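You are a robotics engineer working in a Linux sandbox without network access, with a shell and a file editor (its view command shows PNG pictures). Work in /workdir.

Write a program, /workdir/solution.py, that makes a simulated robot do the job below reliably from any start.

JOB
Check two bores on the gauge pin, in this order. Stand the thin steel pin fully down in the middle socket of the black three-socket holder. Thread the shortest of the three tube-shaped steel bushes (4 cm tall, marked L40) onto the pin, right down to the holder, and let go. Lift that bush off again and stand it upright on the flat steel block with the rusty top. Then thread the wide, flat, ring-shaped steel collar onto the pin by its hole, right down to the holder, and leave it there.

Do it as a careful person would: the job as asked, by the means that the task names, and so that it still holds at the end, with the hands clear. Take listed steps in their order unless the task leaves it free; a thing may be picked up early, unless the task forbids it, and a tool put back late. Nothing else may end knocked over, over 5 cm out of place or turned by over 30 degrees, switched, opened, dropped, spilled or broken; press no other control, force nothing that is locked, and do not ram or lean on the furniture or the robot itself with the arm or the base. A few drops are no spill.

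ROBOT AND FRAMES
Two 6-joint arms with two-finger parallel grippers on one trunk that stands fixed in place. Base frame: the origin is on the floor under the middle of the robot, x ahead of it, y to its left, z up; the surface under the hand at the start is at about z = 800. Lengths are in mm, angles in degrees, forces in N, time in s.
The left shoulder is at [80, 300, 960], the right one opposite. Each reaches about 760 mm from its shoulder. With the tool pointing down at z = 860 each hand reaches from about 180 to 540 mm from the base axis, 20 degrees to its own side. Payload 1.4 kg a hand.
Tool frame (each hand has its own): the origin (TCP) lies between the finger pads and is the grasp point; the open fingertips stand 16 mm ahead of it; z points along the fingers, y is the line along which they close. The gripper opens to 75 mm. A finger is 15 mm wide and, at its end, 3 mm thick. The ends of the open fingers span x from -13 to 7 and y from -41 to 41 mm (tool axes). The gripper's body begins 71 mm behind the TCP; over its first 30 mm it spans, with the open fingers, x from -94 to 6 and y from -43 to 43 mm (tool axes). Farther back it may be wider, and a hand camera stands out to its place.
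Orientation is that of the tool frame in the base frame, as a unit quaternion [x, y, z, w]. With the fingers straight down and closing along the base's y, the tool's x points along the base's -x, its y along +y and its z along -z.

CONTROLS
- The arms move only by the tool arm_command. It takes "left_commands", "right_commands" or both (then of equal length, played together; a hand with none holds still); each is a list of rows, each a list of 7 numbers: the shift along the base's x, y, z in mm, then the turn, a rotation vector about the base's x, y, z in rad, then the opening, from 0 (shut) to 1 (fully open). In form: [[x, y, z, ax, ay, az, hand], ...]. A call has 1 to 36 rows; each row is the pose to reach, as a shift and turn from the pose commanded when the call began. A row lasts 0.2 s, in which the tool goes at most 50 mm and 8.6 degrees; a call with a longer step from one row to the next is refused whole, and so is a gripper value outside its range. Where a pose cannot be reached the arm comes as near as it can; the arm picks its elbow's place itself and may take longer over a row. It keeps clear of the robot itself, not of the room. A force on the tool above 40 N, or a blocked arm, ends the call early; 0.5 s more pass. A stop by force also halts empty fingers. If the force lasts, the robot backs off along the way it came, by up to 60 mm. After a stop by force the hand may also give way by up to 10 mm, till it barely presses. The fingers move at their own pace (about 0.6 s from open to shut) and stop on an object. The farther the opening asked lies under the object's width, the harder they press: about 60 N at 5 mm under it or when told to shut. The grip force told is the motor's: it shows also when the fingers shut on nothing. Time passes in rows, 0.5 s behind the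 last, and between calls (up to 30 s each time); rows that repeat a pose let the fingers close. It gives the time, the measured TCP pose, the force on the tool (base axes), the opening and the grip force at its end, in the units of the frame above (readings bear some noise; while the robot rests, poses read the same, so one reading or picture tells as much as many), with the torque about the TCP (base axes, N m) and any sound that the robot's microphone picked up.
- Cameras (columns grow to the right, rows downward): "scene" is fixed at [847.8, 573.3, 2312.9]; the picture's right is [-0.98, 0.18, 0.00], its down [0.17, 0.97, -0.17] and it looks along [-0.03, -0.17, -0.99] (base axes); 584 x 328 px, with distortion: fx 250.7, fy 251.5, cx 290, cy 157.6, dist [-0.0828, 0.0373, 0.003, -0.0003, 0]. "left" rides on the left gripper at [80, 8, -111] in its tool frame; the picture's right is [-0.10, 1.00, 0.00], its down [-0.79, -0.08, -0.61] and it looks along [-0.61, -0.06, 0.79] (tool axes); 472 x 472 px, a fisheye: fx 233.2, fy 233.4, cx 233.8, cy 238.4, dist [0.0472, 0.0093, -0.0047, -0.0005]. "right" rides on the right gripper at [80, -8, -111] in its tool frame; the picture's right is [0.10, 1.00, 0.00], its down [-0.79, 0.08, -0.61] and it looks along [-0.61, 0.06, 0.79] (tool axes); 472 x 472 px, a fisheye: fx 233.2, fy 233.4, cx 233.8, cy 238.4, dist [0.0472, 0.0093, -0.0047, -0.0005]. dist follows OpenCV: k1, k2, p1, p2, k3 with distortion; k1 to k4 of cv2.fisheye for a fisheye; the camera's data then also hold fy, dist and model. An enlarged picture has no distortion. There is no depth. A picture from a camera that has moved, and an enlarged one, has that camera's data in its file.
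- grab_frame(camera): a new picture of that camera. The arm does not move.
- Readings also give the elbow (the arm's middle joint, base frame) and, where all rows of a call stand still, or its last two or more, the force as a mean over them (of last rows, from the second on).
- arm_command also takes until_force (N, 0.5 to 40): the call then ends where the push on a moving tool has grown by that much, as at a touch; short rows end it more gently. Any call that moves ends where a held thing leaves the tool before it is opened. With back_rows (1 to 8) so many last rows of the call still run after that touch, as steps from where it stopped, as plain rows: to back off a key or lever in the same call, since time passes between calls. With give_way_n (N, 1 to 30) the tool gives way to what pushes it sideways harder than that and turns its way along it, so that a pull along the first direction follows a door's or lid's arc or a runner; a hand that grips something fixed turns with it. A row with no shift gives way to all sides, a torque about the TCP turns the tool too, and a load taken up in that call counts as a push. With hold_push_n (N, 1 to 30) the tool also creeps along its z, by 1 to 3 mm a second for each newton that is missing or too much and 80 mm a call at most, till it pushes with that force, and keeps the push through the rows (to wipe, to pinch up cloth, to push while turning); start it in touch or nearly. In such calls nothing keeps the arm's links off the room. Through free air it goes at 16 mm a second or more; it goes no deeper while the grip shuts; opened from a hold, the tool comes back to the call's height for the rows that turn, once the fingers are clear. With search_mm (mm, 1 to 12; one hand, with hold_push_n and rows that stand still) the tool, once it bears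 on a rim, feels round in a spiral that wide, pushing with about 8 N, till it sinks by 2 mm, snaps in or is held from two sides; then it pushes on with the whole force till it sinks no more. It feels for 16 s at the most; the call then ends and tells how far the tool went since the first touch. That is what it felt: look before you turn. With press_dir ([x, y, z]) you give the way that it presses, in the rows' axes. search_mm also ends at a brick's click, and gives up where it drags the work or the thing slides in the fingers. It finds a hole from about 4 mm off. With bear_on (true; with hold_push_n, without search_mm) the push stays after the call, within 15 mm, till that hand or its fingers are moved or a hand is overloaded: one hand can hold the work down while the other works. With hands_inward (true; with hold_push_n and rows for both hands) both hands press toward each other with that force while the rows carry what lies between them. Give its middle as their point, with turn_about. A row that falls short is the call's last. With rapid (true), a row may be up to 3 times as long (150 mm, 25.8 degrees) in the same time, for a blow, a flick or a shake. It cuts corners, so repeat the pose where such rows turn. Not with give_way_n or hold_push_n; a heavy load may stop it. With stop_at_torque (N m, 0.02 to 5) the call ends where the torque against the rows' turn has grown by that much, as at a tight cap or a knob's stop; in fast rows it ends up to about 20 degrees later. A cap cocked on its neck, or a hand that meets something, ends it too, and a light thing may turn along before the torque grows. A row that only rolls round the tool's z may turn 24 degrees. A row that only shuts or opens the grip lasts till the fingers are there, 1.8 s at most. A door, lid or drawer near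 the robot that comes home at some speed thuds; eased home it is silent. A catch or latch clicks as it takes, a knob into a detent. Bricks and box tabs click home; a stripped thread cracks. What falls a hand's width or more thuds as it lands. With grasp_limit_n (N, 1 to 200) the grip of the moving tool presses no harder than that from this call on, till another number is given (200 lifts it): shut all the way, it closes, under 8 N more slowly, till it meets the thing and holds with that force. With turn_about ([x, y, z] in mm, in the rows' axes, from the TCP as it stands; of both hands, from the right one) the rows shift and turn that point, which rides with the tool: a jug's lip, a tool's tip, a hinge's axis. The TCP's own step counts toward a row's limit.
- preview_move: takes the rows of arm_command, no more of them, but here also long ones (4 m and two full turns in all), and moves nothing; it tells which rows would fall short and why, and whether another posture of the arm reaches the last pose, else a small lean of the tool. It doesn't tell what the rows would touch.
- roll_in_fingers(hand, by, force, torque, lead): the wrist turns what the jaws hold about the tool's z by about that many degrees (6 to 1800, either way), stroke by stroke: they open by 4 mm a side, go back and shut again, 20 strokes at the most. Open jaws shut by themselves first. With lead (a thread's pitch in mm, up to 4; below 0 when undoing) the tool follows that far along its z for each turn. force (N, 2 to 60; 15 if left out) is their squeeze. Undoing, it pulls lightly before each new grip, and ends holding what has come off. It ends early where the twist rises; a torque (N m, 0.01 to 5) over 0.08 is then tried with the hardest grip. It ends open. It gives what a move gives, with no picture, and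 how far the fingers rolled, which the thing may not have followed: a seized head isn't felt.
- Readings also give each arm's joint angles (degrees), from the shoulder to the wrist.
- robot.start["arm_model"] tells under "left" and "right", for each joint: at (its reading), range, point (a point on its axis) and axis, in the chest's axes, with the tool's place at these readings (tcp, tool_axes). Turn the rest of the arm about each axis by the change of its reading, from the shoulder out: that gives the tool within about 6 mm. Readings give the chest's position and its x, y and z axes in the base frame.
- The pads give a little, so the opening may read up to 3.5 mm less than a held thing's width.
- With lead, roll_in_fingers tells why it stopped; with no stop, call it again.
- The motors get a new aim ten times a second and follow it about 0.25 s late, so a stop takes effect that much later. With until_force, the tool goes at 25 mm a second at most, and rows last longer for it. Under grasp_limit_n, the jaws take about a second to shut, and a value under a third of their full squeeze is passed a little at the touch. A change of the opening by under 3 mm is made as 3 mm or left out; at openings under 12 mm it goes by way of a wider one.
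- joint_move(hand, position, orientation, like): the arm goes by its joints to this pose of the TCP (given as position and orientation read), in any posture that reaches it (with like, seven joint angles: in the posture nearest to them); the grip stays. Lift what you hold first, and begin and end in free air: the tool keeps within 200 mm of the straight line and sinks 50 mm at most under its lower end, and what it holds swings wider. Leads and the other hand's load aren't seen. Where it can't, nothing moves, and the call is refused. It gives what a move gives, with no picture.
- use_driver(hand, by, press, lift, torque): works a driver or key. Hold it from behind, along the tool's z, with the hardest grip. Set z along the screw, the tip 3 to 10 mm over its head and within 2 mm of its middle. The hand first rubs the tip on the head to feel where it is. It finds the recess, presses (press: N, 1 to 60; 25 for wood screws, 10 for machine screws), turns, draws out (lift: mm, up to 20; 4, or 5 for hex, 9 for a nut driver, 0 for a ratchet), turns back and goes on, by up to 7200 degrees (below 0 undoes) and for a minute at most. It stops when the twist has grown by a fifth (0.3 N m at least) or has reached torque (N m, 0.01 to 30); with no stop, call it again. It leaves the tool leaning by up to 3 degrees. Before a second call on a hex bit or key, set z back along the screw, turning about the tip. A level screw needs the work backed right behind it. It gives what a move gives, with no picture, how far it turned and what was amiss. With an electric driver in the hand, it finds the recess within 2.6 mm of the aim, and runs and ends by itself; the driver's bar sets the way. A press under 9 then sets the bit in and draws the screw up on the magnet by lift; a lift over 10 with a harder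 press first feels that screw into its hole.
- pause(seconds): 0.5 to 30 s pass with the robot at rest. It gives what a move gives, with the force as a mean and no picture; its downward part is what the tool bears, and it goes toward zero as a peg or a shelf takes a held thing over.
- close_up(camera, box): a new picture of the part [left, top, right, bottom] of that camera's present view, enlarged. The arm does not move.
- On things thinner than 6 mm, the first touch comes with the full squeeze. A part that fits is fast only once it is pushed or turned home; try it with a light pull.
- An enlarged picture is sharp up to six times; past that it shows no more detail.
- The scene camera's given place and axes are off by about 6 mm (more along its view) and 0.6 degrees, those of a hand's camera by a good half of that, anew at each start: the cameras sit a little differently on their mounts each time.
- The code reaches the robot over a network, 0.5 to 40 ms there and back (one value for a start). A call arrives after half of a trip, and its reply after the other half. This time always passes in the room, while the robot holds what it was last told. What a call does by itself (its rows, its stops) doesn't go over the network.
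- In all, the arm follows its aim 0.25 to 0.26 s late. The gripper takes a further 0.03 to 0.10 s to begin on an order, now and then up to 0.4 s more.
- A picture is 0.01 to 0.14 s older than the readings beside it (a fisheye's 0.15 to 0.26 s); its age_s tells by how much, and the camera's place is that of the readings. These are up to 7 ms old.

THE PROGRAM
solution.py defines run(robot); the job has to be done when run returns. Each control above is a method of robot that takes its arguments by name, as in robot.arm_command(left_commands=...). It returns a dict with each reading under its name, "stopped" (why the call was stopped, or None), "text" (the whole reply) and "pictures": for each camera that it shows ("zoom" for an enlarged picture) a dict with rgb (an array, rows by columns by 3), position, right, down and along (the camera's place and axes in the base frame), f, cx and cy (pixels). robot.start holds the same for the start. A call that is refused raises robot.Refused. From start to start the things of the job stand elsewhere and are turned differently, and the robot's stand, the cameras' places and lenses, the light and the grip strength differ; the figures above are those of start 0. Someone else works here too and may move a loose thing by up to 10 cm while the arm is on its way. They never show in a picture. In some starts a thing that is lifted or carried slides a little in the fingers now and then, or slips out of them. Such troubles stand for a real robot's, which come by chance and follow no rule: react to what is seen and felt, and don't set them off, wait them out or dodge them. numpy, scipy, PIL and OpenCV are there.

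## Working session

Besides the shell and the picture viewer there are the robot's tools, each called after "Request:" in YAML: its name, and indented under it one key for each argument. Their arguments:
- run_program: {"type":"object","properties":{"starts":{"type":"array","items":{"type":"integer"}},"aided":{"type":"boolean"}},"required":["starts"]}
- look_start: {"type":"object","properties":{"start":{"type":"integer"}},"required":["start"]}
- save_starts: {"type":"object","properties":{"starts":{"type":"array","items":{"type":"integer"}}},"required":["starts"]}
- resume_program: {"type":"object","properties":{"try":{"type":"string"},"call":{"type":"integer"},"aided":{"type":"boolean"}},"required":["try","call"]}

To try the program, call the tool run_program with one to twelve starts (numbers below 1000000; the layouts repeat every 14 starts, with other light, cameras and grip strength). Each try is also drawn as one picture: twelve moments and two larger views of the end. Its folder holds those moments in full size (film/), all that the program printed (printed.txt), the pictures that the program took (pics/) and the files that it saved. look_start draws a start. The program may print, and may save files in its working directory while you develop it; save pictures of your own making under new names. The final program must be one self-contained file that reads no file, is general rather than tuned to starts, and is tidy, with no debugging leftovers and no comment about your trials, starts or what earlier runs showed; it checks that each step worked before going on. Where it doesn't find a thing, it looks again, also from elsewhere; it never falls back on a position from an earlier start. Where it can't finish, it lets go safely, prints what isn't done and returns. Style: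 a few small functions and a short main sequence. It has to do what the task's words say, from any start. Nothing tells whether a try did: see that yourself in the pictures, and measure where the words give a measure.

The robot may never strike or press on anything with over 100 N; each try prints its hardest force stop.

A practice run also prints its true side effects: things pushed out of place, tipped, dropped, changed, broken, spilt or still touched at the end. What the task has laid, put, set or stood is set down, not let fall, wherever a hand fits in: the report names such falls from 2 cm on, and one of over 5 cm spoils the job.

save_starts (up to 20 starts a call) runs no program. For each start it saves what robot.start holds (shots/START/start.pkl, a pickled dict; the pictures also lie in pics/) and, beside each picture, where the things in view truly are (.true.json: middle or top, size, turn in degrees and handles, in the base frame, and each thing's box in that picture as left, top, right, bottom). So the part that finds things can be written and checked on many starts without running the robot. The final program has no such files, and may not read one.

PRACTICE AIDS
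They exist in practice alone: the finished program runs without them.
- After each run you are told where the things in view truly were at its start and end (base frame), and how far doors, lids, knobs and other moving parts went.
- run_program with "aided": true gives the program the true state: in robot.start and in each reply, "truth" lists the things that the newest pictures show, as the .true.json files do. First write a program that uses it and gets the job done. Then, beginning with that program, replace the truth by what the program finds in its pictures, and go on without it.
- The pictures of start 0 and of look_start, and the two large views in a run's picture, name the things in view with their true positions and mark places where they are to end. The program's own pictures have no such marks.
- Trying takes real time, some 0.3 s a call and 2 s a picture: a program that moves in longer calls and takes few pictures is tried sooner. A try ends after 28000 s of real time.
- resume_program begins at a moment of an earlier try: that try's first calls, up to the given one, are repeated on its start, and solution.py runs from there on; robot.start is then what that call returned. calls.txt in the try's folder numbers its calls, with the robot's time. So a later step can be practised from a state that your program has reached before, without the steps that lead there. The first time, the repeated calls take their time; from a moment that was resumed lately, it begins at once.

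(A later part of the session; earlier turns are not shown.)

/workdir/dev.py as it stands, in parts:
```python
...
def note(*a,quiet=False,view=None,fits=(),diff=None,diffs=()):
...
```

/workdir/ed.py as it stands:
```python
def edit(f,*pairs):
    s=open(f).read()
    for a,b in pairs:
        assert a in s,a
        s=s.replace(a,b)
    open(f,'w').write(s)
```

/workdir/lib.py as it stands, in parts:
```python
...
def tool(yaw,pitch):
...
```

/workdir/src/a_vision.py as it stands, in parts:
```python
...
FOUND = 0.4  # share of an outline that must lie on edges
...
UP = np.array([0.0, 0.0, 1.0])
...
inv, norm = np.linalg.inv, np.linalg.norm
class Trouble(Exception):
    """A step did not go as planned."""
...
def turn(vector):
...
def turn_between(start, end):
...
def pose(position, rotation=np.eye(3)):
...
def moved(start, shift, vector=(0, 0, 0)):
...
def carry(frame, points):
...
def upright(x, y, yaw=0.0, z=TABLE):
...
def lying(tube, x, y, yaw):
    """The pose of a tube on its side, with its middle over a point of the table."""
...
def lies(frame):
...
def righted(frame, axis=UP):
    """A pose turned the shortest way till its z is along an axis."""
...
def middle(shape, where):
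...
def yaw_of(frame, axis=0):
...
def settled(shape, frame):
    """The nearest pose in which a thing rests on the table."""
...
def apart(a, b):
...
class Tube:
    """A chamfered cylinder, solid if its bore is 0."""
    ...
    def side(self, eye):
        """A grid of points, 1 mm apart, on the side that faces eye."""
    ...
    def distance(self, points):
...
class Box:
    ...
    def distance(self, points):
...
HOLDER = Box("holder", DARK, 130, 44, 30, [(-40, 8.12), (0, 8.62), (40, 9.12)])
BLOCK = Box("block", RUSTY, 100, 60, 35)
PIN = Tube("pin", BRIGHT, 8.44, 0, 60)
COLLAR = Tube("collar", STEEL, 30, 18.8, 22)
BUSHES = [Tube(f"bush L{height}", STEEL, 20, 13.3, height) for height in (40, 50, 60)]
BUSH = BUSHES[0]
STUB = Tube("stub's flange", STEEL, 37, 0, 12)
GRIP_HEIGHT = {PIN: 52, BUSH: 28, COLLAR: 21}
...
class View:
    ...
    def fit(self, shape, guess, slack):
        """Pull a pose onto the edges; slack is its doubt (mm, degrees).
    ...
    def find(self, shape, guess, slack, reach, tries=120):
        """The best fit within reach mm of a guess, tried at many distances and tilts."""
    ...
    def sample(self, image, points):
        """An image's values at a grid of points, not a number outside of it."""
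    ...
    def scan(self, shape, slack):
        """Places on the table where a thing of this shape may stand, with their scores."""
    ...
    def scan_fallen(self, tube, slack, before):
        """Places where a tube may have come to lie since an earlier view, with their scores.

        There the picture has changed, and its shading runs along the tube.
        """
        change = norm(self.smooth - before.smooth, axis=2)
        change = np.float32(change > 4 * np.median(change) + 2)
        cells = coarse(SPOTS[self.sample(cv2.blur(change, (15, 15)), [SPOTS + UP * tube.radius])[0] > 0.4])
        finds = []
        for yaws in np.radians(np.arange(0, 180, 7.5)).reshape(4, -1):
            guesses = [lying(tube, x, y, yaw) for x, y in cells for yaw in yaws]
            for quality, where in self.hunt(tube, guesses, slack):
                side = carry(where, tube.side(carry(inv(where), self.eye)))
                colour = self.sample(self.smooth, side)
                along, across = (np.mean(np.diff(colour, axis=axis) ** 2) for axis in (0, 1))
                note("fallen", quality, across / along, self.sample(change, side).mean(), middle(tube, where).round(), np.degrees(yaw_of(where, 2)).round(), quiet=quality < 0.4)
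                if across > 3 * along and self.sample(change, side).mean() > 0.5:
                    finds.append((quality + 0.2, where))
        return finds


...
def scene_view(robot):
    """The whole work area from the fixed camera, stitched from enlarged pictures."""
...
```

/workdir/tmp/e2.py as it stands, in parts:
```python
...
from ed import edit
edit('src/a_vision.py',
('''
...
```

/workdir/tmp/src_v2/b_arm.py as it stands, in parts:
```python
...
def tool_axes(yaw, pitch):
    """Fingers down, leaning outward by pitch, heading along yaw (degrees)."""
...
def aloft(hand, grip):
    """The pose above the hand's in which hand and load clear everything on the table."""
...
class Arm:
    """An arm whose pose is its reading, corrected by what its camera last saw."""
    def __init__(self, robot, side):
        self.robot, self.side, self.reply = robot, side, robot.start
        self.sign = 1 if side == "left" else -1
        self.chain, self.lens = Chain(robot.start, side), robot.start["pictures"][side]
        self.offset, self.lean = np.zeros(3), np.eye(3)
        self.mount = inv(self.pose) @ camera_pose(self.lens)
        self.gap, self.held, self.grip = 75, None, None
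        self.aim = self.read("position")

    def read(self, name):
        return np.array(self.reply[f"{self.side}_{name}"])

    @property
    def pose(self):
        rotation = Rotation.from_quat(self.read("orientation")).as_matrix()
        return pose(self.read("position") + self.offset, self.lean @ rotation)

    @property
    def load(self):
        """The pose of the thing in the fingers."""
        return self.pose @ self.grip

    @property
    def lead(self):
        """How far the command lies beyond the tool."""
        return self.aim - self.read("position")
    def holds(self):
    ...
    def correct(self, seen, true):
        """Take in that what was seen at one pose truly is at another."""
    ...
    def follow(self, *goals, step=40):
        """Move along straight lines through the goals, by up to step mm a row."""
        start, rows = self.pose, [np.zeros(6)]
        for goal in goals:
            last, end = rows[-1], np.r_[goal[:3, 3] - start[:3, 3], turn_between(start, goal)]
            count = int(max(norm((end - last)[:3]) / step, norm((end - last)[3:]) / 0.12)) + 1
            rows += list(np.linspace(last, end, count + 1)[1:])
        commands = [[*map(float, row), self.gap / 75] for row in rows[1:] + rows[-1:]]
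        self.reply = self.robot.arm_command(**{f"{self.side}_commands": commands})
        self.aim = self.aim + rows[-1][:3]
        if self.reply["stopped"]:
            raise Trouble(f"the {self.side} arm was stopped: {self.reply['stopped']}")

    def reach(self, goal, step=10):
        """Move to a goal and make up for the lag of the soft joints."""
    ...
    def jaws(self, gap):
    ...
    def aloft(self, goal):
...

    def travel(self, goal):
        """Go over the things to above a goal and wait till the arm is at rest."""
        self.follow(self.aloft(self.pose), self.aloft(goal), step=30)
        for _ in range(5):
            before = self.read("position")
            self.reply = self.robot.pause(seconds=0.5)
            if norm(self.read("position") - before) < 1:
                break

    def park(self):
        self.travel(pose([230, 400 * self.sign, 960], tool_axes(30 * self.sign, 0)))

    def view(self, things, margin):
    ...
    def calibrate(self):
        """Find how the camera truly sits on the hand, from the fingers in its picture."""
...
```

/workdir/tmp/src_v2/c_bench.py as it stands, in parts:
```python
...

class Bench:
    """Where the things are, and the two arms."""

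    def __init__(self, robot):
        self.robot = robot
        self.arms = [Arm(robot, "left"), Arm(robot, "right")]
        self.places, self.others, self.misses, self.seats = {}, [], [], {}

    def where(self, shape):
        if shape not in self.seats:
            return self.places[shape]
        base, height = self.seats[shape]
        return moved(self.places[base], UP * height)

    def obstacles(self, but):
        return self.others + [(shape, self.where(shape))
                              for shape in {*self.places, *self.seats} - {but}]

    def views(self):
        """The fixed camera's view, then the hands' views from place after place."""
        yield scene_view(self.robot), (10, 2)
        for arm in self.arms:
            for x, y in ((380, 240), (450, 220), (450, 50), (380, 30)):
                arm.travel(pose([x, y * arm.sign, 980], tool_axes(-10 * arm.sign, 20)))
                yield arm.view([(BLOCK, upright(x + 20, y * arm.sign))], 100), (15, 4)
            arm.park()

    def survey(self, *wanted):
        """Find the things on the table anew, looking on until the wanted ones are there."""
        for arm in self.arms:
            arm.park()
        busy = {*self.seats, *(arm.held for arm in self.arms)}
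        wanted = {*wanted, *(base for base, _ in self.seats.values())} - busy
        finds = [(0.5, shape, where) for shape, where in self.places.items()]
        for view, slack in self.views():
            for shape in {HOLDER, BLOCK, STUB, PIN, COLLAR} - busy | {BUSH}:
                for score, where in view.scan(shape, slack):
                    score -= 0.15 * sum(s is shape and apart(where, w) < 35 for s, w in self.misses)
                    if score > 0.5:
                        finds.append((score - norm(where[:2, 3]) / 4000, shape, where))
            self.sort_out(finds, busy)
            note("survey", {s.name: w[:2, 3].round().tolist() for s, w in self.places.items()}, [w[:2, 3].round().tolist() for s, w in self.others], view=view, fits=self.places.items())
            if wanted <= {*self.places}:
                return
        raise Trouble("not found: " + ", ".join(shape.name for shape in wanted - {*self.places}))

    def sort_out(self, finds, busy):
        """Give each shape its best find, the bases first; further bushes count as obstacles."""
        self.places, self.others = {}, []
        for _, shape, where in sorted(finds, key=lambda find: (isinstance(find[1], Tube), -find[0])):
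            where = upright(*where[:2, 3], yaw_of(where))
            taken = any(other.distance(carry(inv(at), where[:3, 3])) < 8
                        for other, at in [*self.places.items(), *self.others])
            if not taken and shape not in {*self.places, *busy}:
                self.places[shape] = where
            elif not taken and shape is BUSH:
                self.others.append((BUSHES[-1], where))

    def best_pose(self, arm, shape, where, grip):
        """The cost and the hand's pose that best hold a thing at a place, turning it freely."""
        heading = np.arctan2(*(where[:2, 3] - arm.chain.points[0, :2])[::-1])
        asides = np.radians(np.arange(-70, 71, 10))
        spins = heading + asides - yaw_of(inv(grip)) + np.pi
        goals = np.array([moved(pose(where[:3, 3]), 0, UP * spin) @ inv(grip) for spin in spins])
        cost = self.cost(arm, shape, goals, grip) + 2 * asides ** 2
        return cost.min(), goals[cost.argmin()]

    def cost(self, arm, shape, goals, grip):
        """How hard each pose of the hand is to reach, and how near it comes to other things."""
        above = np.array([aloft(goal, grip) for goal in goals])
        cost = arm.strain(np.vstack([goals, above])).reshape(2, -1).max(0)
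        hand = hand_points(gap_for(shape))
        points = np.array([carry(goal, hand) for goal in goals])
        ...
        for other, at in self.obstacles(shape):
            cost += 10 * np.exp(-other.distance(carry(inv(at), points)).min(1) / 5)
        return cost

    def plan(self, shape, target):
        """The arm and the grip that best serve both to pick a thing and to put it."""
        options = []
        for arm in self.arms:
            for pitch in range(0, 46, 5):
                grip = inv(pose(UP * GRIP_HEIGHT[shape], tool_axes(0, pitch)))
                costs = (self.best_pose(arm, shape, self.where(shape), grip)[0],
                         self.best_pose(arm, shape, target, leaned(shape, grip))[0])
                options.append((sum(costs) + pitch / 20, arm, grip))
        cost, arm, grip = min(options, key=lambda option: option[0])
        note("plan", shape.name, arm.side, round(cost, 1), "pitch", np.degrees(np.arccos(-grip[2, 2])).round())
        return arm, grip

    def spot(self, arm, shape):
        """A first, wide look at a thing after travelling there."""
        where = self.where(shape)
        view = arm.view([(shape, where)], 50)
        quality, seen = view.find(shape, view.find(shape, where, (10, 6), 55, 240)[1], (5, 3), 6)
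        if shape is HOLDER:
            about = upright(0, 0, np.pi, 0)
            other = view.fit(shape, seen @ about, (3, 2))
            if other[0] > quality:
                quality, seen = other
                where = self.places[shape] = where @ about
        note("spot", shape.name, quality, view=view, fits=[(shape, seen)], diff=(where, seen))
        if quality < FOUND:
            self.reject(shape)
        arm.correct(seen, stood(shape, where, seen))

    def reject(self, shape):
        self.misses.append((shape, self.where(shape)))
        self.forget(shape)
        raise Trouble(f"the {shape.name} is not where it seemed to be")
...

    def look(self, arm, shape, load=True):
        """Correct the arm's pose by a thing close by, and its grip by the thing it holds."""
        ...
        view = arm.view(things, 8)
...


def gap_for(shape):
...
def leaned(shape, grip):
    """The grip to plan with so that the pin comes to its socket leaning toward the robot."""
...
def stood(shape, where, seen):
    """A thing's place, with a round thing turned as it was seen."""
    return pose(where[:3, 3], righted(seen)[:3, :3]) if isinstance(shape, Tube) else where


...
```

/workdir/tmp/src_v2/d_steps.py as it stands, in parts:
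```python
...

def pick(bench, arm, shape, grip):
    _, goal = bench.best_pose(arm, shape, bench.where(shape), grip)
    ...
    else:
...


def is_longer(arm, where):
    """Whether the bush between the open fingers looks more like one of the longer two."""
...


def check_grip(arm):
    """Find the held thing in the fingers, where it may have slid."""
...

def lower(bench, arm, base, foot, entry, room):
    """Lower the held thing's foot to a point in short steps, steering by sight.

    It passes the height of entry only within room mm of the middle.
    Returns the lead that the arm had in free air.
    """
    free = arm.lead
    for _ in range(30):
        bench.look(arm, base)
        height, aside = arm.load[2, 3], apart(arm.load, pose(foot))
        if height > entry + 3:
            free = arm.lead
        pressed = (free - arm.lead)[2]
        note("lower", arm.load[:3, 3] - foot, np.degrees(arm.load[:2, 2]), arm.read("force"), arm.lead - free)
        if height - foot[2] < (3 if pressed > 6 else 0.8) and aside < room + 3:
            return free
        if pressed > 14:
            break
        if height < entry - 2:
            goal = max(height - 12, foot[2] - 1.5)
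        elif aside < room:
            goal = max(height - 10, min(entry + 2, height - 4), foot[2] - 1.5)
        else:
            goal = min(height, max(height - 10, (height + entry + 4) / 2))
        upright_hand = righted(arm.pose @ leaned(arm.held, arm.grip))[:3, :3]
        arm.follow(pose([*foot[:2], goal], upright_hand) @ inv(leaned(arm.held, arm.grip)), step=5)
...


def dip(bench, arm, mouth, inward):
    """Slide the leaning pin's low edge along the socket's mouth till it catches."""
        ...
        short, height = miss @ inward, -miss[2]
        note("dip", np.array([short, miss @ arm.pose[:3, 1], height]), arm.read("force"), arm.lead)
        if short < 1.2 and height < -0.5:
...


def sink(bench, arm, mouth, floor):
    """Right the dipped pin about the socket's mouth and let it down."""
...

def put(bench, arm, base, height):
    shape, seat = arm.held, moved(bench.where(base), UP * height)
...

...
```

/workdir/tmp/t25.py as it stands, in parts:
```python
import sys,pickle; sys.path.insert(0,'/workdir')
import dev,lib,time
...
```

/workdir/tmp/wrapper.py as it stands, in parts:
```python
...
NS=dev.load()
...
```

```bash
cd /workdir; cat > tmp/e3.py <<'E'
import sys; sys.path.insert(0,'/workdir')
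from ed import edit
edit('src/a_vision.py',
('''if across > 3 * along and self.sample(change, side).mean() > 0.5:
                    finds.append((quality + 0.2, where))''','''if across > 3.5 * along and self.sample(change, side).mean() > 0.5:
                    finds.append((quality + 0.15, where))'''),
('''BUSH = BUSHES[0]
''','''BUSH, LONG_BUSH = BUSHES[0], BUSHES[-1]
'''))
edit('src/b_arm.py',
('''        self.aim = self.read("position")
''',''),
('''    @property
    def lead(self):
        """How far the command lies beyond the tool."""
        return self.aim - self.read("position")

''',''),
('''        self.aim = self.aim + rows[-1][:3]
''',''),
('''    def travel(self, goal):
        """Go over the things to above a goal and wait till the arm is at rest."""
        self.follow(self.aloft(self.pose), self.aloft(goal), step=30)
        for _ in range(5):
            before = self.read("position")
            self.reply = self.robot.pause(seconds=0.5)
            if norm(self.read("position") - before) < 1:
                break

    def park(self):
        self.travel(pose([230, 400 * self.sign, 960], tool_axes(30 * self.sign, 0)))
''','''    def heading(self, point):
        """The direction from the shoulder to a point."""
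        return np.arctan2(*(point - self.chain.points[0])[1::-1])

    def rest(self):
        for _ in range(5):
            before = self.read("position")
            self.reply = self.robot.pause(seconds=0.5)
            if norm(self.read("position") - before) < 1:
                break

    def travel(self, goal):
        """Go over the things to above a goal; a wide turn goes by way of an easy posture."""
        if norm(turn_between(self.pose, goal)) > 1.9:
            way = (self.pose + goal)[:3, 3] / 2
            easy = pose(way, tool_axes(np.degrees(self.heading(way)), 25))
            self.follow(self.aloft(self.pose), moved(self.aloft(easy), 20 * UP), step=30)
        self.follow(self.aloft(self.pose), self.aloft(goal), step=30)
        self.rest()

    def park(self):
        """Clear the fixed camera's view; a load stays over the table."""
        x, y = (350, 340) if self.held else (230, 400)
        self.travel(pose([x, y * self.sign, 960], tool_axes(30 * self.sign, 0)))
'''))
s=open('src/c_bench.py').read()
a=s.index('class Bench'); b=s.index('    def cost(')
s=s[:a]+'''class Bench:
    """Where the things are, and the two arms."""

    def __init__(self, robot):
        self.robot = robot
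        self.arms = [Arm(robot, "left"), Arm(robot, "right")]
        self.places = {}  # things on the table: their poses
        self.seats = {}  # things on a base: the base and the height over its foot
        self.others = []  # further bushes, as obstacles
        self.misses = []  # finds that proved wrong
        self.before = None  # the scene before the present step
        self.vacant = None  # a spot of the table known to be free

    def where(self, shape):
        if shape not in self.seats:
            return self.places[shape]
        base, height = self.seats[shape]
        return moved(self.places[base], UP * height)

    def obstacles(self, but):
        return self.others + [(shape, self.where(shape))
                              for shape in {*self.places, *self.seats} - {but}]

    def forget(self, shape):
        self.places.pop(shape, None)
        self.seats.pop(shape, None)

    def views(self, scene):
        """The fixed camera's view, then the free hands' views from place after place."""
        yield scene, (10, 2)
        for arm in (arm for arm in self.arms if not arm.held):
            for x, y in ((380, 240), (450, 220), (450, 50), (380, 30)):
                arm.travel(pose([x, y * arm.sign, 980], tool_axes(-10 * arm.sign, 20)))
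                yield arm.view([(BLOCK, upright(x + 20, y * arm.sign))], 100), (15, 4)
            arm.park()

    def survey(self, *wanted):
        """Find the things on the table anew, looking on until the wanted ones are there."""
        for arm in self.arms:
            arm.park()
        scene = scene_view(self.robot)
        busy = {*self.seats, *(arm.held for arm in self.arms)}
        wanted = {*wanted, *(base for base, _ in self.seats.values())} - busy
        finds = [(0.5, shape, where) for shape, where in self.places.items()]
        for tube in wanted & {PIN, BUSH} if self.before else ():
            finds += self.rated(tube, scene.scan_fallen(tube, (10, 2), self.before))
        self.before = self.before or scene
        for view, slack in self.views(scene):
            bushes = view.scan(BUSH, slack)
            finds += [(0, LONG_BUSH, where) for score, where in bushes if score > 0.5]
            for shape in {HOLDER, BLOCK, STUB, PIN, COLLAR, BUSH} - busy:
                finds += self.rated(shape, bushes if shape is BUSH else view.scan(shape, slack))
            self.sort_out(finds)
            for ring in wanted & {BUSH, COLLAR} if HOLDER in self.places else ():
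                if scene.find(ring, moved(self.where(HOLDER), UP * HOLDER.height), (6, 1), 12, 24)[0] > 0.5:
                    self.forget(ring)
                    self.seats[ring] = HOLDER, HOLDER.height
            note("survey", {s.name: w[:2, 3].round().tolist() + ["lying"] * int(lies(w)) for s, w in self.places.items()}, [w[:2, 3].round().tolist() for s, w in self.others], [s.name for s in self.seats], view=view, fits=self.places.items())
            if wanted <= {*self.places, *self.seats}:
                return
        raise Trouble("not found: " + ", ".join(shape.name for shape in wanted - {*self.places}))

    def rated(self, shape, finds):
        """The finds worth trying, rated down where they are far off or have proved wrong."""
        for score, where in finds:
            doubt = 0.15 * sum(other is shape and lies(at) == lies(where) and apart(at, where) < 35
                               for other, at in self.misses)
            if score > max(0.5, 0.4 + doubt):
                yield score - doubt - norm(where[:2, 3]) / 4000, shape, where

    def sort_out(self, finds):
        """Give each shape its best find that is clear of the others, the bases first."""
        self.places, self.others = {}, []
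        for _, shape, where in sorted(finds, key=lambda find: (isinstance(find[1], Tube), -find[0])):
            where = settled(shape, where)
            if any(other.distance(carry(inv(at), middle(shape, where))) < 8
                   for other, at in [*self.places.items(), *self.others]):
                continue
            if shape is LONG_BUSH:
                self.others.append((shape, where))
            else:
                self.places.setdefault(shape, where)

    def best_pose(self, arm, shape, where, grip):
        """The cost and the hand's pose that best hold a round thing at a place."""
        if lies(where):
            asides, ways = 0, (0, np.pi)
            frames = [lying(shape, *middle(shape, where)[:2], yaw_of(where, 2) + end) @ upright(0, 0, spin, 0)
                      for end in ways for spin in ways]
        else:
            asides = np.radians(np.arange(-130, 131, 10))
            spins = arm.heading(where[:3, 3]) + asides - yaw_of(inv(grip)) + np.pi
            frames = [pose(where[:3, 3], turn(UP * spin)) for spin in spins]
        goals = np.array(frames) @ inv(grip)
        cost = self.cost(arm, shape, goals, grip) + 2 * asides ** 2
        return cost.min(), goals[cost.argmin()]

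'''+s[b:]
a=s.index('    def plan('); b=s.index('    def look(')
s=s[:a]+'''    def plan(self, shape, target):
        """The arm and the grip that best serve both to pick a thing and to put it."""
        where, options = self.where(shape), []
        shy = max(0, 21 - shape.radius) * lies(where)  # keeps the fingertips off the table
        for arm in self.arms:
            for pitch in (-50, -45, 58) if lies(where) else range(0, 46, 5):
                grip = inv(pose(UP * GRIP_HEIGHT[shape], tool_axes(0, pitch)) @ pose(-UP * shy))
                costs = (self.best_pose(arm, shape, where, grip)[0],
                         self.best_pose(arm, shape, target, leaned(shape, grip))[0])
                options.append((sum(costs) + abs(pitch) / 20, arm, grip))
        cost, arm, grip = min(options, key=lambda option: option[0])
        note("plan", shape.name, arm.side, round(cost, 1), "pitch", np.degrees(np.arctan2(grip[2, 0], -grip[2, 2])).round())
        return arm, grip

    def spot(self, arm, shape):
        """A first, wide look at a thing after travelling there."""
        where = self.where(shape)
        view = arm.view([(shape, where)], 50)
        quality, seen = view.find(shape, view.find(shape, where, (10, 6), 55, 240)[1], (5, 3), 6)
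        if shape is HOLDER:
            about = upright(0, 0, np.pi, 0)
            other = view.fit(shape, seen @ about, (3, 2))
            if other[0] > quality:
                (quality, seen), where = other, where @ about
        note("spot", shape.name, quality, view=view, fits=[(shape, seen)], diff=(where, seen))
        if quality < FOUND:
            self.misses.append((shape, self.places.pop(shape)))
            raise Trouble(f"the {shape.name} is not where it seemed to be")
        self.places[shape] = where if apart(where, seen) < 35 else settled(shape, seen)
        arm.correct(seen, stood(shape, self.where(shape), seen))

'''+s[b:]
s=s.replace('''pose(where[:3, 3], righted(seen)[:3, :3])''','''pose(where[:3, 3], righted(seen, where[:3, 2])[:3, :3])''')
open('src/c_bench.py','w').write(s)

s=open('src/d_steps.py').read()
a=s.index('def pick('); b=s.index('def is_longer(')
s=s[:a]+'''def approach(bench, arm, shape, grip):
    """Bring the open fingers round a thing; returns the thing's pose for this grip."""
    arm.gap = gap_for(shape)
    arm.travel(bench.best_pose(arm, shape, bench.where(shape), grip)[1])
    bench.spot(arm, bench.seats[shape][0] if shape in bench.seats else shape)
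    where = bench.where(shape)
    _, goal = bench.best_pose(arm, shape, where, grip)
    top = where[2, 3] + (shape.radius if lies(where) else shape.height)
    arm.reach(moved(goal, UP * (top + 28 - goal[2, 3])))
    bench.look(arm, shape)
    for _ in range(4):
        arm.reach(goal)
        bench.look(arm, shape)
        note("grasp error", arm.pose[:3, 3] - goal[:3, 3])
        if norm(arm.pose[:3, 3] - goal[:3, 3]) < 2.5:
            return goal @ grip
    raise Trouble(f"the fingers don't get round the {shape.name}")


def pick(bench, arm, shape, grip):
    loose, expected = shape not in bench.seats, bench.where(shape)
    try:
        where = approach(bench, arm, shape, grip)
        if shape is BUSH and loose and not lies(where) and is_longer(arm, where):
            raise Trouble("this bush is one of the longer two")
        arm.held, arm.grip = shape, inv(arm.pose) @ where
        arm.jaws(0)
        note("width", arm.read("gripper_width"))
        if not arm.holds():
            raise Trouble(f"missed the {shape.name}")
    except Trouble:
        if shape in bench.places:
            bench.misses.append((shape, expected))
        raise
    finally:
        bench.forget(shape)
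    if loose:
        bench.vacant = upright(*middle(shape, where)[:2])
    if shape is BUSH:
        bench.misses += [(BUSH, at) for _, at in bench.others] * 4
    arm.follow(arm.aloft(arm.pose), step=10)


'''+s[b:]
a=s.index('def lower('); b=s.index('def dip(')
s=s[:a]+'''def lower(bench, arm, base, foot, entry, room):
    """Lower the held thing's foot to a point in short steps, steering by sight.

    It passes the height of entry only within room mm of the middle.
    """
    for _ in range(30):
        bench.look(arm, base)
        height, aside, push = arm.load[2, 3], apart(arm.load, pose(foot)), arm.read("force")[2]
        note("lower", arm.load[:3, 3] - foot, np.degrees(arm.load[:2, 2]), arm.read("force"))
        if height - foot[2] < (5 if push > 6 else 2) and aside < room + 3:
            return
        if push > 12:
            break
        if height < entry - 2:
            goal = max(height - 12, foot[2] - 1)
        elif aside < room:
            goal = max(height - 10, min(entry + 2, height - 4), foot[2] - 1)
        else:
            goal = min(height, max(height - 10, (height + entry + 4) / 2))
        grip = leaned(arm.held, arm.grip)
        arm.follow(pose([*foot[:2], goal], righted(arm.pose @ grip)[:3, :3]) @ inv(grip), step=5)
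    raise Trouble(f"the {arm.held.name} doesn't go down on the {base.name}")


'''+s[b:]
s=s.replace(', arm.read("force"), arm.lead)',', arm.read("force"))')
a=s.index('def put(')
s=s[:a]+'''def let_go(arm):
    gap, arm.held = gap_for(arm.held), None
    arm.jaws(gap)
    arm.follow(arm.aloft(arm.pose), step=10)


def put(bench, arm, base, height):
    shape = arm.held
    check_grip(arm)
    above = moved(bench.where(base), UP * height)
    arm.travel(bench.best_pose(arm, shape, above, leaned(shape, arm.grip))[1])
    bench.spot(arm, base)
    check_grip(arm)
    seat = bench.where(base)[:3, 3] + UP * height
    if shape is PIN:
        mouth, inward = seat + UP * (base.height - height), np.cross(UP, arm.pose[:3, 1])
        lower(bench, arm, base, mouth - 4.5 * inward + 0.7 * UP, mouth[2], 2.5)
        dip(bench, arm, mouth, inward)
        sink(bench, arm, mouth, seat[2])
    elif base is HOLDER:
        lower(bench, arm, base, seat, bench.where(PIN)[2, 3] + PIN.height, (shape.bore - PIN.radius) / 2)
    else:
        lower(bench, arm, base, seat, seat[2], 4)
    arm.follow(moved(arm.pose, UP * max(-5, seat[2] - 2 - arm.load[2, 3])), step=2)
    bench.seats[shape] = base, height
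    let_go(arm)
    check_seat(bench, arm, shape)


def check_seat(bench, arm, shape):
    """See that a thing stands fully down where it was put."""
    base, height = bench.seats[shape]
    shown = Tube(shape.name, shape.tone, shape.radius, shape.bore, shape.height + height - base.height)
    for _ in range(3):
        view = arm.view([(base, bench.where(base)), (shape, bench.where(shape))], 20)
        top = view.find(base, bench.where(base), (6, 3), 20)[1] @ pose(UP * base.height)
        quality, seen = view.find(shown, top, (3, 0.5), 15)
        note("seat", shape.name, quality, view=view, fits=[(shown, seen)], diff=(top, seen))
        x, y, z = (inv(top) @ seen)[:3, 3]
        if quality > 0.5 and abs(z) < 5 and np.hypot(x, y) < max(0, shape.bore - PIN.radius) + 5:
            return
        arm.follow(moved(arm.pose, 15 * UP))
        arm.rest()
    if quality > 0.5 and z > 0:
        bench.seats[shape] = base, height + z
    raise Trouble(f"the {shape.name} doesn't stand right on the {base.name}")


def recover(arm):
    """Get clear of the things after trouble, keeping hold of what is still in the fingers."""
    arm.rest()
    if arm.held and not arm.holds():
        let_go(arm)
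    else:
        arm.follow(arm.aloft(arm.pose), step=10)


def set_aside(bench, arm):
    """Stand the held thing on a free spot of the table."""
    _, goal = bench.best_pose(arm, arm.held, bench.vacant, arm.grip)
    arm.travel(goal)
    arm.reach(moved(goal, 10 * UP))
    arm.follow(moved(goal, -8 * UP), step=2)
    let_go(arm)


# ------------------------------------------------------------------ the job

def transfer(bench, shape, base, height):
    """Take a thing, unless it is in hand, and stand it so high over a base's foot."""
    arm = next((arm for arm in bench.arms if arm.held), None)
    if not arm or base not in bench.places:
        bench.survey(shape, base)
    if not arm:
        arm, grip = bench.plan(shape, moved(bench.where(base), UP * height))
        pick(bench, arm, shape, grip)
    put(bench, arm, base, height)


def begin(bench):
    for arm in bench.arms:
        arm.park()
        arm.calibrate()


def finish(bench):
    for arm in bench.arms:
        if arm.held:
            set_aside(bench, arm)
        arm.park()


def persist(bench, action, *arguments):
    """Try an action a few times, clearing up after trouble; tells whether it worked."""
    bench.before = None
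    for attempt in range(6):
        try:
            for arm in bench.arms if attempt else ():
                recover(arm)
            action(bench, *arguments)
            return True
        except (Trouble, bench.robot.Refused) as trouble:
            print(f"Trouble: {trouble}")
            note("TROUBLE", trouble)
    return False


STEPS = [("stand the pin in the middle socket", PIN, HOLDER, 6),
         ("thread the L40 bush onto the pin", BUSH, HOLDER, HOLDER.height),
         ("stand that bush on the block", BUSH, BLOCK, BLOCK.height),
         ("thread the collar onto the pin", COLLAR, HOLDER, HOLDER.height)]


def run(robot):
    bench, steps = Bench(robot), list(STEPS)
    persist(bench, begin)
    while steps and persist(bench, transfer, *steps[0][1:]):
        steps.pop(0)
    persist(bench, finish)
    print("Not done: " + "; ".join(step[0] for step in steps) if steps else "Done.")
'''
open('src/d_steps.py','w').write(s)
E
python tmp/e3.py
cat > build.py <<'E'
"""concatenate src/ into a self-contained solution.py without the note() calls"""
import glob,ast
src=''.join(open(f).read() for f in sorted(glob.glob('/workdir/src/[a-z]_*.py')))
lines=[l for l in src.split('\n') if not l.strip().startswith('note(')]
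out='\n'.join(lines); ast.parse(out); assert 'note(' not in out
open('/workdir/solution.py','w').write(out); print(len(lines),'lines; longest',max(map(len,lines)))
E
python build.py; python -m pyflakes solution.py 2>&1 | head; cp tmp/wrapper.py solution.py
cat > tmp/t34.py <<'E'
import sys; sys.path.insert(0,'/workdir'); sys.path.insert(0,'/workdir/tmp')
from t25 import *
import dev; dev.NS['note']=lambda *a,**k:None
rng=np.random.default_rng(0)
for i in range(14):
  for (_,s,base,h) in STEPS[:3]:
    b=bench(i); out=[]
    p=b.places[s][:2,3] if base is HOLDER else b.places[HOLDER][:2,3]+b.places[HOLDER][:2,1]*70*np.sign(b.places[HOLDER][0,1])
    if s is BUSH: b.forget(PIN); b.seats[PIN]=(HOLDER,6)
    for yaw in range(0,180,30):
        b.places[s]=lying(s,*p,np.radians(yaw))
        tg=moved(b.where(base),UP*h); arm,grip=b.plan(s,tg)
        c1,g1=b.best_pose(arm,s,b.where(s),grip); c2,g2=b.best_pose(arm,s,tg,leaned(s,grip))
        out.append('%s%3.0f %4.0f%4.0f'%(arm.side[0],np.degrees(np.arctan2(grip[2,0],-grip[2,2])),c1,c2))
    print('%2d %-4s'%(i,s.name[:4]),p.round(),b.where(base)[:2,3].round(),' |'.join(out),flush=True)
E
time python tmp/t34.py
```

```text
977 lines; longest 110
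python3.13: No module named pyflakes
 0 pin  [478. 142.] [430. 118.] l-50  112   8 |l-50  222   8 |l-50  182   8 |l-50   12   8 |r 58  115   6 |l-50  223   8
 0 bush [485.   2.] [430. 118.] l-45    5   8 |l 58    3   3 |r-45    2  14 |l-45    5   8 |l-50   13  11 |l-45    2   8
 0 bush [500. 118.] [573. 157.] l-50    1  10 |l-50    5  10 |l-50   24  10 |l-50   15  10 |l-45   18  10 |l-50    6  10
 1 pin  [526. 228.] [380. 128.] l-50    3   7 |l-50   20   7 |l-50    2   7 |l-50   14   7 |l-50    4   7 |l-50    1   7
 1 bush [458. -21.] [380. 128.] l-45    5   8 |l-45    4   8 |r-50    0  11 |l-45    2   8 |r 58   43   1 |l-50    4  10
 1 bush [450. 128.] [545.  38.] l-50    2  15 |l-50    5  15 |l 58   14   1 |l 58    9   1 |l-45   17  14 |l-50    6  15
 2 pin  [447. 123.] [380.  11.] r-50    3   8 |r-50    2   8 |l 58   31   8 |l-50    0   8 |l-50    1   8 |l-50    2   8
 2 bush [545. -68.] [380.  11.] r-50   15  10 |r-45    1   8 |r-45    1   8 |r 58    4   3 |l-50   34  10 |r-50   12  10
 2 bush [450.  11.] [485.  27.] l-50   50   9 |l-50   45   9 |r-45  649  10 |r-50 1676  11 |l-50 1783   9 |l-45  736   8
 3 pin  [572. 290.] [480. 133.] l-50    0   8 |l-50    4   8 |l-50   25   8 |l 58  175   8 |l-50    0   8 |l-50    0   8
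 3 bush [645. -31.] [480. 133.] r-50   36  24 |r-45    4  32 |r-45   30  32 |l 58  156   3 |l-45   62  12 |l-45   38  12
 3 bush [550. 133.] [559. 157.] l-45  901   9 |l-50   72  10 |l-50  113  10 |l-45   22   9 |l-45  264   9 |r-45 1880 143
 4 pin  [390. 141.] [358.  20.] r-50    1   8 |r-50    6   8 |r-50    6   8 |l-50    1   7 |l-50    3   7 |l-50    5   7
 4 bush [ 410. -190.] [358.  20.] r-50    3  10 |r-50    3  10 |r-45    3   8 |r 58    2   3 |r 58    8   3 |l-45    2   8
 4 bush [428.  20.] [540.  28.] l-50    1  15 |l-50    6  15 |l-50    7  15 |l-50    5  15 |r 58    7   1 |l-50    6  15
 5 pin  [471. 229.] [380.  46.] l-50    2   7 |l-50    2   7 |l-50   23   7 |l-50    1   7 |l-50    0   7 |l-50    2   7
 5 bush [456. -27.] [380.  46.] l-45    3   8 |r-50    3  10 |r-50    3  10 |r-45    2   9 |r 58   16   2 |r-50    6  10
 5 bush [450.  46.] [483.  77.] l-50  197  10 |l-50   17  10 |r-50   28  16 |r 58  187   2 |r 58  580   2 |l-50  599  10
 6 pin  [555. 208.] [430.  85.] l-50    6   8 |l-50   39   8 |l-50   31   8 |l 58   34   8 |l-50    1   8 |l-50    1   8
 6 bush [597. -36.] [430.  85.] r-50    4  12 |r-50    3  12 |r-45    2  11 |l 58   90   3 |l-50   64  11 |l-45   10   8
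 6 bush [500.  85.] [522. 128.] l-45  296   9 |l-45   64   9 |r-50   19  63 |r 58   77   3 |r 58  221   3 |l-45  552   9
 7 pin  [555. 142.] [430.  45.] l-50    2   8 |l-50   20   8 |r-50   54   9 |l-45   10   8 |l-50    1   8 |l-50    0   8
 7 bush [ 584. -115.] [430.  45.] r-45    8   9 |r-50    2  10 |r-45    1   9 |r 58   47   1 |l-45   98   9 |r-50   17  10
 7 bush [500.  45.] [562. -17.] r-45    2  16 |r-50    8  18 |r-45   33  16 |l 58   13   2 |l-50   16  66 |r-45   32  16
 8 pin  [557. 298.] [480. 122.] l-50    0   8 |l-50    1   8 |l-50   20   8 |l 58  199   8 |l-50    0   8 |l-50    0   8
 8 bush [551.  18.] [480. 122.] l-45    3   9 |r-50    3  21 |r-50    2  21 |r 58   14   1 |l-50   14  11 |l-50    2  11
 8 bush [550. 122.] [621. 142.] l-50    1  52 |l-50    7  52 |l-45  143  53 |l 58   22   1 |l-50   21  52 |l-50    6  52
 9 pin  [453. 156.] [419.  70.] l-50   40   8 |l-50   66   8 |l-50   20   8 |l-50    0   8 |l-50    1   8 |l-50    6   8
 9 bush [516. -88.] [419.  70.] r-45    1   9 |r-50    3  10 |r-50    3  10 |r 58    7   1 |l-50   15  11 |r-50   12  10
 9 bush [489.  70.] [569.  71.] l-45    2  14 |l-50    6  15 |r-50   17  62 |l 58   12   1 |l-45   17  14 |l-50    5  15
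10 pin  [487. 126.] [379.  20.] l-50    1   8 |r-50   12   8 |r-50   39   8 |l-50    1   8 |l-50    0   8 |l-50    1   8
10 bush [439.  -8.] [379.  20.] l-45    5   8 |l-45   37   8 |l 58   12   3 |l-45   21   8 |l-45   32   8 |r-50   13  10
10 bush [449.  20.] [542. -79.] r-50    1  10 |r-50    5  10 |l 58   12   1 |r-50    5  10 |l-45   17  44 |r-50    6  10
11 pin  [448. 149.] [430. -34.] l-50    2   8 |r-50    0   8 |r-50    1   8 |l-50    0   8 |l-50    1   8 |l-50    2   8
11 bush [ 489. -189.] [430. -34.] r-50    3  10 |r-50    1  10 |r-45    1   9 |r 58    2   2 |r 58   33   2 |r-45    3   9
11 bush [500. -34.] [543. -38.] r-50   25  15 |l 58  581   1 |r-50 2877  15 |l-50 1108  19 |l-50  129  19 |r-50    9  15
12 pin  [489. 211.] [426.  70.] l-50    2   8 |l-50    1   8 |l-50   21   8 |l-50    1   8 |l-50    0   8 |l-50    1   8
12 bush [522. -75.] [426.  70.] r-45    1   9 |r-50    3  10 |r-50    1  10 |r 58    2   1 |l-50   34  11 |r-50   12  10
12 bush [496.  70.] [528. 111.] l-50   46  10 |l-50    7  10 |r-50   26  52 |r 58  295   2 |r-50 1866  52 |l-45  821   9
13 pin  [495. 127.] [430.  73.] l-50   17   8 |l-50   39   8 |r-50   22  12 |l-50    1   8 |l-50    4   8 |l-50   39   8
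13 bush [497. -87.] [430.  73.] l-45    4   8 |r-45    3   9 |r-45    2   9 |r-45    2   9 |r 58   38   1 |l-45    4   8
13 bush [500.  73.] [607.  -7.] r-50    2  48 |r-50    5  48 |r-50   16  48 |l 58    9   1 |l-50   16  60 |l-50    5  60
real	0m49.588s
user	0m49.649s
sys	0m0.056s
```

```bash
cd /workdir; python - <<'E'
from ed import edit
edit('src/c_bench.py',('''            cost += 10 * np.exp(-other.distance(carry(inv(at), points)).min(1) / 5)
''','''            room = other.distance(carry(inv(at), points)).min(1)
            cost += 10 * np.exp(-room / 5) + 100 * (room < 2)
'''))
E
python tmp/t25.py
```

```text
 0 l p15  0.4  1.3 y -11 -26 | l p30  0.1  1.2 y -35 -26 | l p30  1.2  1.2 y -26 -16 | l p30  0.1  2.6 y -58 -76 3
 1 l p20  0.2  2.3 y  -9 -28 | r p30  0.2  1.3 y  45  53 | r p45  0.9  0.8 y  53  35 | r p30  0.1  1.7 y  29  83 3
 2 l p15  0.2  1.3 y -25 -42 | r p35  0.5  1.1 y  26  44 | l p25  1.2  1.2 y -42 -33 | r p10  0.1  1.8 y   6  84 3
 3 l p30  0.0  1.3 y  -1 -22 | r p45  6.3  2.4 y  25  26 | l p30  1.3  1.1 y -12 -16 | l p35  0.2  4.3 y -37 -12 3
 4 l p 5  0.2  1.3 y -26 -43 | r p10  0.0  1.2 y  17  47 | l p35  1.4  1.1 y -43 -30 | l p20  1.1  1.6 y -63 -83 3
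 5 l p10  0.0  1.3 y -10 -38 | r p20  0.3  1.2 y  25  47 | l p20  1.3  1.1 y -38 -28 | r p20  0.1  1.6 y  30  77 3
 6 l p25  0.4  1.5 y -11 -30 | r p40  1.6  1.0 y  26  46 | l p25  2.0  1.1 y  -0 -20 | r p35  0.1  1.8 y  27  76 3
 7 l p30  0.1  1.3 y -18 -35 | r p40  1.6  1.0 y  49  43 | r p40  1.0  1.0 y  43  29 | r p25  0.8  2.0 y  18  83 3
 8 l p25  0.1  1.2 y  -0 -23 | l p40  0.5  1.0 y -10 -23 | l p40  1.0  1.3 y -23 -26 | l p30  0.1  2.9 y -43 -73 5
 9 l p15  1.3  1.3 y  10 -33 | r p30  0.0  1.2 y  25  46 | l p35  1.2  1.2 y -33 -24 | r p25  0.3  2.1 y  15  76 3
10 l p20  0.0  1.3 y -22 -41 | r p20  0.9  1.2 y   8  45 | r p30  1.2  1.1 y  45  25 | r p15  0.1  1.6 y  18  85 3
11 l p15  0.0  1.3 y -21 -42 | r p15  0.0  1.3 y  15  26 | r p35  1.2  1.1 y  26  28 | r p15  0.4  2.6 y  19  86 3
12 l p15  0.3  1.3 y -22 -32 | r p30  0.0  1.3 y  26  35 | l p25  1.2  1.2 y -32 -22 | r p25  0.4  2.9 y  23  75 3
13 l p20  0.1  1.3 y -22 -32 | r p30  0.2  1.2 y  36  45 | r p45  0.9  1.8 y  45  28 | r p30  0.1  1.9 y  18  75 3
```

Request:
run_program:
  starts: [46,49]

```text
start 46: the program ran to its end; ended at 257 s after 228 calls; force stops 0; side effects: none; picture: runs/021_start46/film.png
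truly, at the start (base frame, mm): gauge pin middle [390.0, 141.0, 830.0], turned 141.0 degrees; middle pin socket top [358.0, 20.0, 806.0], turned -90.0 degrees; steel bush middle [410.0, -190.0, 820.0], turned 115.0 degrees; front middle pallet nest top [1473.0, 865.0, 820.0], turned -90.0 degrees; flat steel block middle [540.0, 28.0, 817.0], turned 112.0 degrees; steel collar middle [362.0, -95.0, 811.0], turned 103.0 degrees; steel bush middle [543.0, -285.0, 830.0], turned -84.0 degrees; flanged stub middle [543.0, 190.0, 822.0], turned -90.0 degrees; steel bush middle [578.0, -205.0, 825.0], turned -92.0 degrees; field meter middle [578.0, -415.0, 821.0], turned -90.0 degrees; wire brush middle [668.0, -300.0, 820.0], turned -88.0 degrees; pin holder middle [358.0, 20.0, 815.0], turned -90.0 degrees; grease tin middle [668.0, -105.0, 817.0], turned -90.0 degrees; tare key middle [631.0, 8.0, 850.0], slid to -0.0 (shut 0.0, open 2.0); demagnetiser switch middle [789.0, -344.0, 836.0], turned to -22.0 degrees (shut -22.0, open 22.0); height gauge middle [590.0, -670.0, 1047.0], turned -90.0 degrees
truly, at the end (base frame, mm): gauge pin middle [350.0, 27.0, 836.0], turned 124.0 degrees; middle pin socket top [350.0, 26.0, 806.0], turned -90.0 degrees; steel bush middle [541.0, 29.0, 855.0], turned 158.0 degrees; front middle pallet nest top [1473.0, 865.0, 820.0], turned -90.0 degrees; flat steel block middle [540.0, 28.0, 817.0], turned 112.0 degrees; steel collar middle [349.0, 27.0, 841.0], turned 107.0 degrees; field meter on key middle [527.0, -453.0, 841.0], slid to -0.0 (shut 0.0, open 2.0); steel bush middle [543.0, -285.0, 830.0], turned -84.0 degrees; field meter middle [578.0, -415.0, 821.0], turned -90.0 degrees; flanged stub middle [543.0, 190.0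, 822.0], turned -90.0 degrees; pin holder middle [350.0, 26.0, 815.0], turned -90.0 degrees; steel bush middle [578.0, -205.0, 825.0], turned -92.0 degrees
truly, parts that move: tare key slides from 0 (shut) to 2 (open) mm: -0 at the start, -0 to -0 on the way, -0 at the end; demagnetiser switch turns from -22 (shut) to 22 (open) degrees: -22 at the start, -22 to -22 on the way, -22 at the end; gauge probe slides from 0 (shut) to 105 (open) mm: 0 at the start, 0 to 0 on the way, 0 at the end; field meter on key slides from 0 (shut) to 2 (open) mm: -0 at the start, -0 to -0 on the way, -0 at the end
Done.
556 228

start 49: the program ran to its end; ended at 275 s after 239 calls; force stops 0; side effects: none; picture: runs/021_start49/film.png
truly, at the start (base frame, mm): gauge pin middle [555.0, 142.0, 830.0], turned 12.0 degrees; middle pin socket top [430.0, 45.0, 806.0], turned -90.0 degrees; steel bush middle [584.0, -115.0, 820.0], turned -169.0 degrees; front middle pallet nest top [1473.0, 865.0, 820.0], turned -90.0 degrees; flat steel block middle [562.0, -17.0, 817.0], turned 91.0 degrees; steel collar middle [403.0, -188.0, 811.0], turned 89.0 degrees; steel bush middle [615.0, -260.0, 830.0], turned -84.0 degrees; field meter on key middle [599.0, -428.0, 841.0], slid to -0.0 (shut 0.0, open 2.0); flanged stub middle [615.0, 215.0, 822.0], turned -90.0 degrees; pin holder middle [430.0, 45.0, 815.0], turned -90.0 degrees; field meter middle [650.0, -390.0, 821.0], turned -90.0 degrees; steel bush middle [650.0, -180.0, 825.0], turned -92.0 degrees; wire brush middle [740.0, -275.0, 820.0], turned -88.0 degrees; demagnetiser switch middle [789.0, -344.0, 836.0], turned to -22.0 degrees (shut -22.0, open 22.0); tare key middle [703.0, 33.0,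 850.0], slid to -0.0 (shut 0.0, open 2.0); grease tin middle [740.0, -80.0, 817.0], turned -90.0 degrees
truly, at the end (base frame, mm): gauge pin middle [416.0, 41.0, 836.0], turned -4.0 degrees; middle pin socket top [416.0, 42.0, 806.0], turned -91.0 degrees; steel bush middle [561.0, -17.0, 855.0], turned -166.0 degrees; front middle pallet nest top [1473.0, 865.0, 820.0], turned -90.0 degrees; flat steel block middle [562.0, -17.0, 817.0], turned 91.0 degrees; steel collar middle [416.0, 40.0, 841.0], turned 145.0 degrees; field meter on key middle [599.0, -428.0, 841.0], slid to -0.0 (shut 0.0, open 2.0); steel bush middle [615.0, -260.0, 830.0], turned -84.0 degrees; pin holder middle [416.0, 42.0, 815.0], turned -91.0 degrees; gauge on button middle [531.0, -688.0, 1093.0], slid to -0.0 (shut 0.0, open 4.0); gauge probe middle [565.0, -670.0, 1055.0], slid to 0.0 (shut 0.0, open 105.0); field meter middle [650.0, -390.0, 821.0], turned -90.0 degrees; flanged stub middle [615.0, 215.0, 822.0], turned -90.0 degrees
truly, parts that move: field meter on key slides from 0 (shut) to 2 (open) mm: -0 at the start, -0 to -0 on the way, -0 at the end; demagnetiser switch turns from -22 (shut) to 22 (open) degrees: -22 at the start, -22 to -22 on the way, -22 at the end; tare key slides from 0 (shut) to 2 (open) mm: -0 at the start, -0 to -0 on the way, -0 at the end; gauge probe slides from 0 (shut) to 105 (open) mm: 0 at the start, 0 to 0 on the way, 0 at the end; gauge on button slides from 0 (shut) to 4 (open) mm: -0 at the start, -0 to -0 on the way, -0 at the end
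Done.
605 239
```

```bash
cd /workdir; python build.py; grep -E "plan|spot|seat|TROUBLE" runs/021*/notes.txt | cut -c6-130; grep -cE "lower" runs/021*/notes.txt
```

```text
978 lines; longest 110
021_start46/notes.txt:[16 12s] plan pin left 1.90 pitch 10.00
021_start46/notes.txt:[19 27s] spot pin 0.64 d[-15.   -2.7  -1.2] r[ 0.3  1.2 -6.6]
021_start46/notes.txt:[43 50s] spot holder 0.82 d[3.5 0.8 1. ] r[-0.1 -0.8 -2.9]
021_start46/notes.txt:[79 80s] seat pin 0.72 d[-1.4  0.8  2.5] r[ 0.3  0.  -0. ]
021_start46/notes.txt:[89 88s] plan bush L40 right 2.00 pitch 10.00
021_start46/notes.txt:[92 103s] spot bush L40 0.59 d[-13.7   2.5  -2.1] r[ 0.9  1.2 -0.7]
021_start46/notes.txt:[104 116s] spot holder 0.80 d[-3.5 -3.   3.6] r[-0.2  1.4 -0.8]
021_start46/notes.txt:[124 134s] seat bush L40 0.64 d[ 0.4 -0.8  0.2] r[-0.1 -0.5  0. ]
021_start46/notes.txt:[134 142s] plan bush L40 left 4.30 pitch 35.00
021_start46/notes.txt:[137 156s] spot holder 0.72 d[ 5.5 -1.2 -2. ] r[ 1.2 -1.   0.6]
021_start46/notes.txt:[151 171s] spot block 0.82 d[0.4 3.  0.7] r[-0.2  0.3  0.4]
021_start46/notes.txt:[171 188s] seat bush L40 0.71 d[1.  0.8 0.4] r[-0.  -0.1  0.5]
021_start46/notes.txt:[181 196s] plan collar right 3.30 pitch 10.00
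021_start46/notes.txt:[184 211s] spot collar 0.69 d[ 2.1  2.7 -3. ] r[-0.9 -1.   3.6]
021_start46/notes.txt:[200 229s] spot holder 0.67 d[-2.4 -4.6  5.5] r[ 1.  -0.3  0.2]
021_start46/notes.txt:[224 249s] seat collar 0.74 d[-0.8  0.4 -0.8] r[ 0.5 -0.  -0.2]
021_start49/notes.txt:[19 25s] plan pin left 3.10 pitch 30.00
021_start49/notes.txt:[22 39s] spot pin 0.79 d[ 3.9 -4.1 -2. ] r[ 1.   0.4 -2. ]
021_start49/notes.txt:[37 55s] spot holder 0.87 d[ 8.6 -2.   1.2] r[-0.7 -0.2  0.6]
021_start49/notes.txt:[75 88s] seat pin 0.74 d[-1.4  0.6  1. ] r[0.4 0.8 0.7]
021_start49/notes.txt:[85 96s] plan bush L40 right 4.10 pitch 35.00
021_start49/notes.txt:[88 111s] spot bush L40 0.68 d[14.1 11.2  3.8] r[ 1.3 -1.  -2.6]
021_start49/notes.txt:[105 129s] spot holder 0.87 d[-5.8 -2.   2.6] r[1. 1. 2.]
021_start49/notes.txt:[131 150s] seat bush L40 0.74 d[ 0.3  1.3 -0.3] r[-0.1 -0.1  0.8]
021_start49/notes.txt:[141 158s] plan bush L40 right 4.00 pitch 40.00
021_start49/notes.txt:[144 171s] spot holder 0.78 d[-1.6 -1.4  0. ] r[-0.7  0.8  0. ]
021_start49/notes.txt:[158 186s] spot block 0.84 d[ 5.7 -1.2  0.6] r[-0.7 -0.6 -0. ]
021_start49/notes.txt:[180 204s] seat bush L40 0.81 d[-0.7  0.   0. ] r[0.4 0.1 0.5]
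021_start49/notes.txt:[190 212s] plan collar right 3.40 pitch 20.00
021_start49/notes.txt:[193 226s] spot collar 0.68 d[ 3.   1.8 -4.4] r[-0.1  0.6 -1.8]
021_start49/notes.txt:[213 248s] spot holder 0.73 d[-8.6  0.   3.8] r[ 0.4  0.4 -0.2]
021_start49/notes.txt:[235 266s] seat collar 0.69 d[-0.3 -1.1 -0.8] r[ 0.4  0.  -0. ]
runs/021_start46/notes.txt:35
runs/021_start49/notes.txt:38
```

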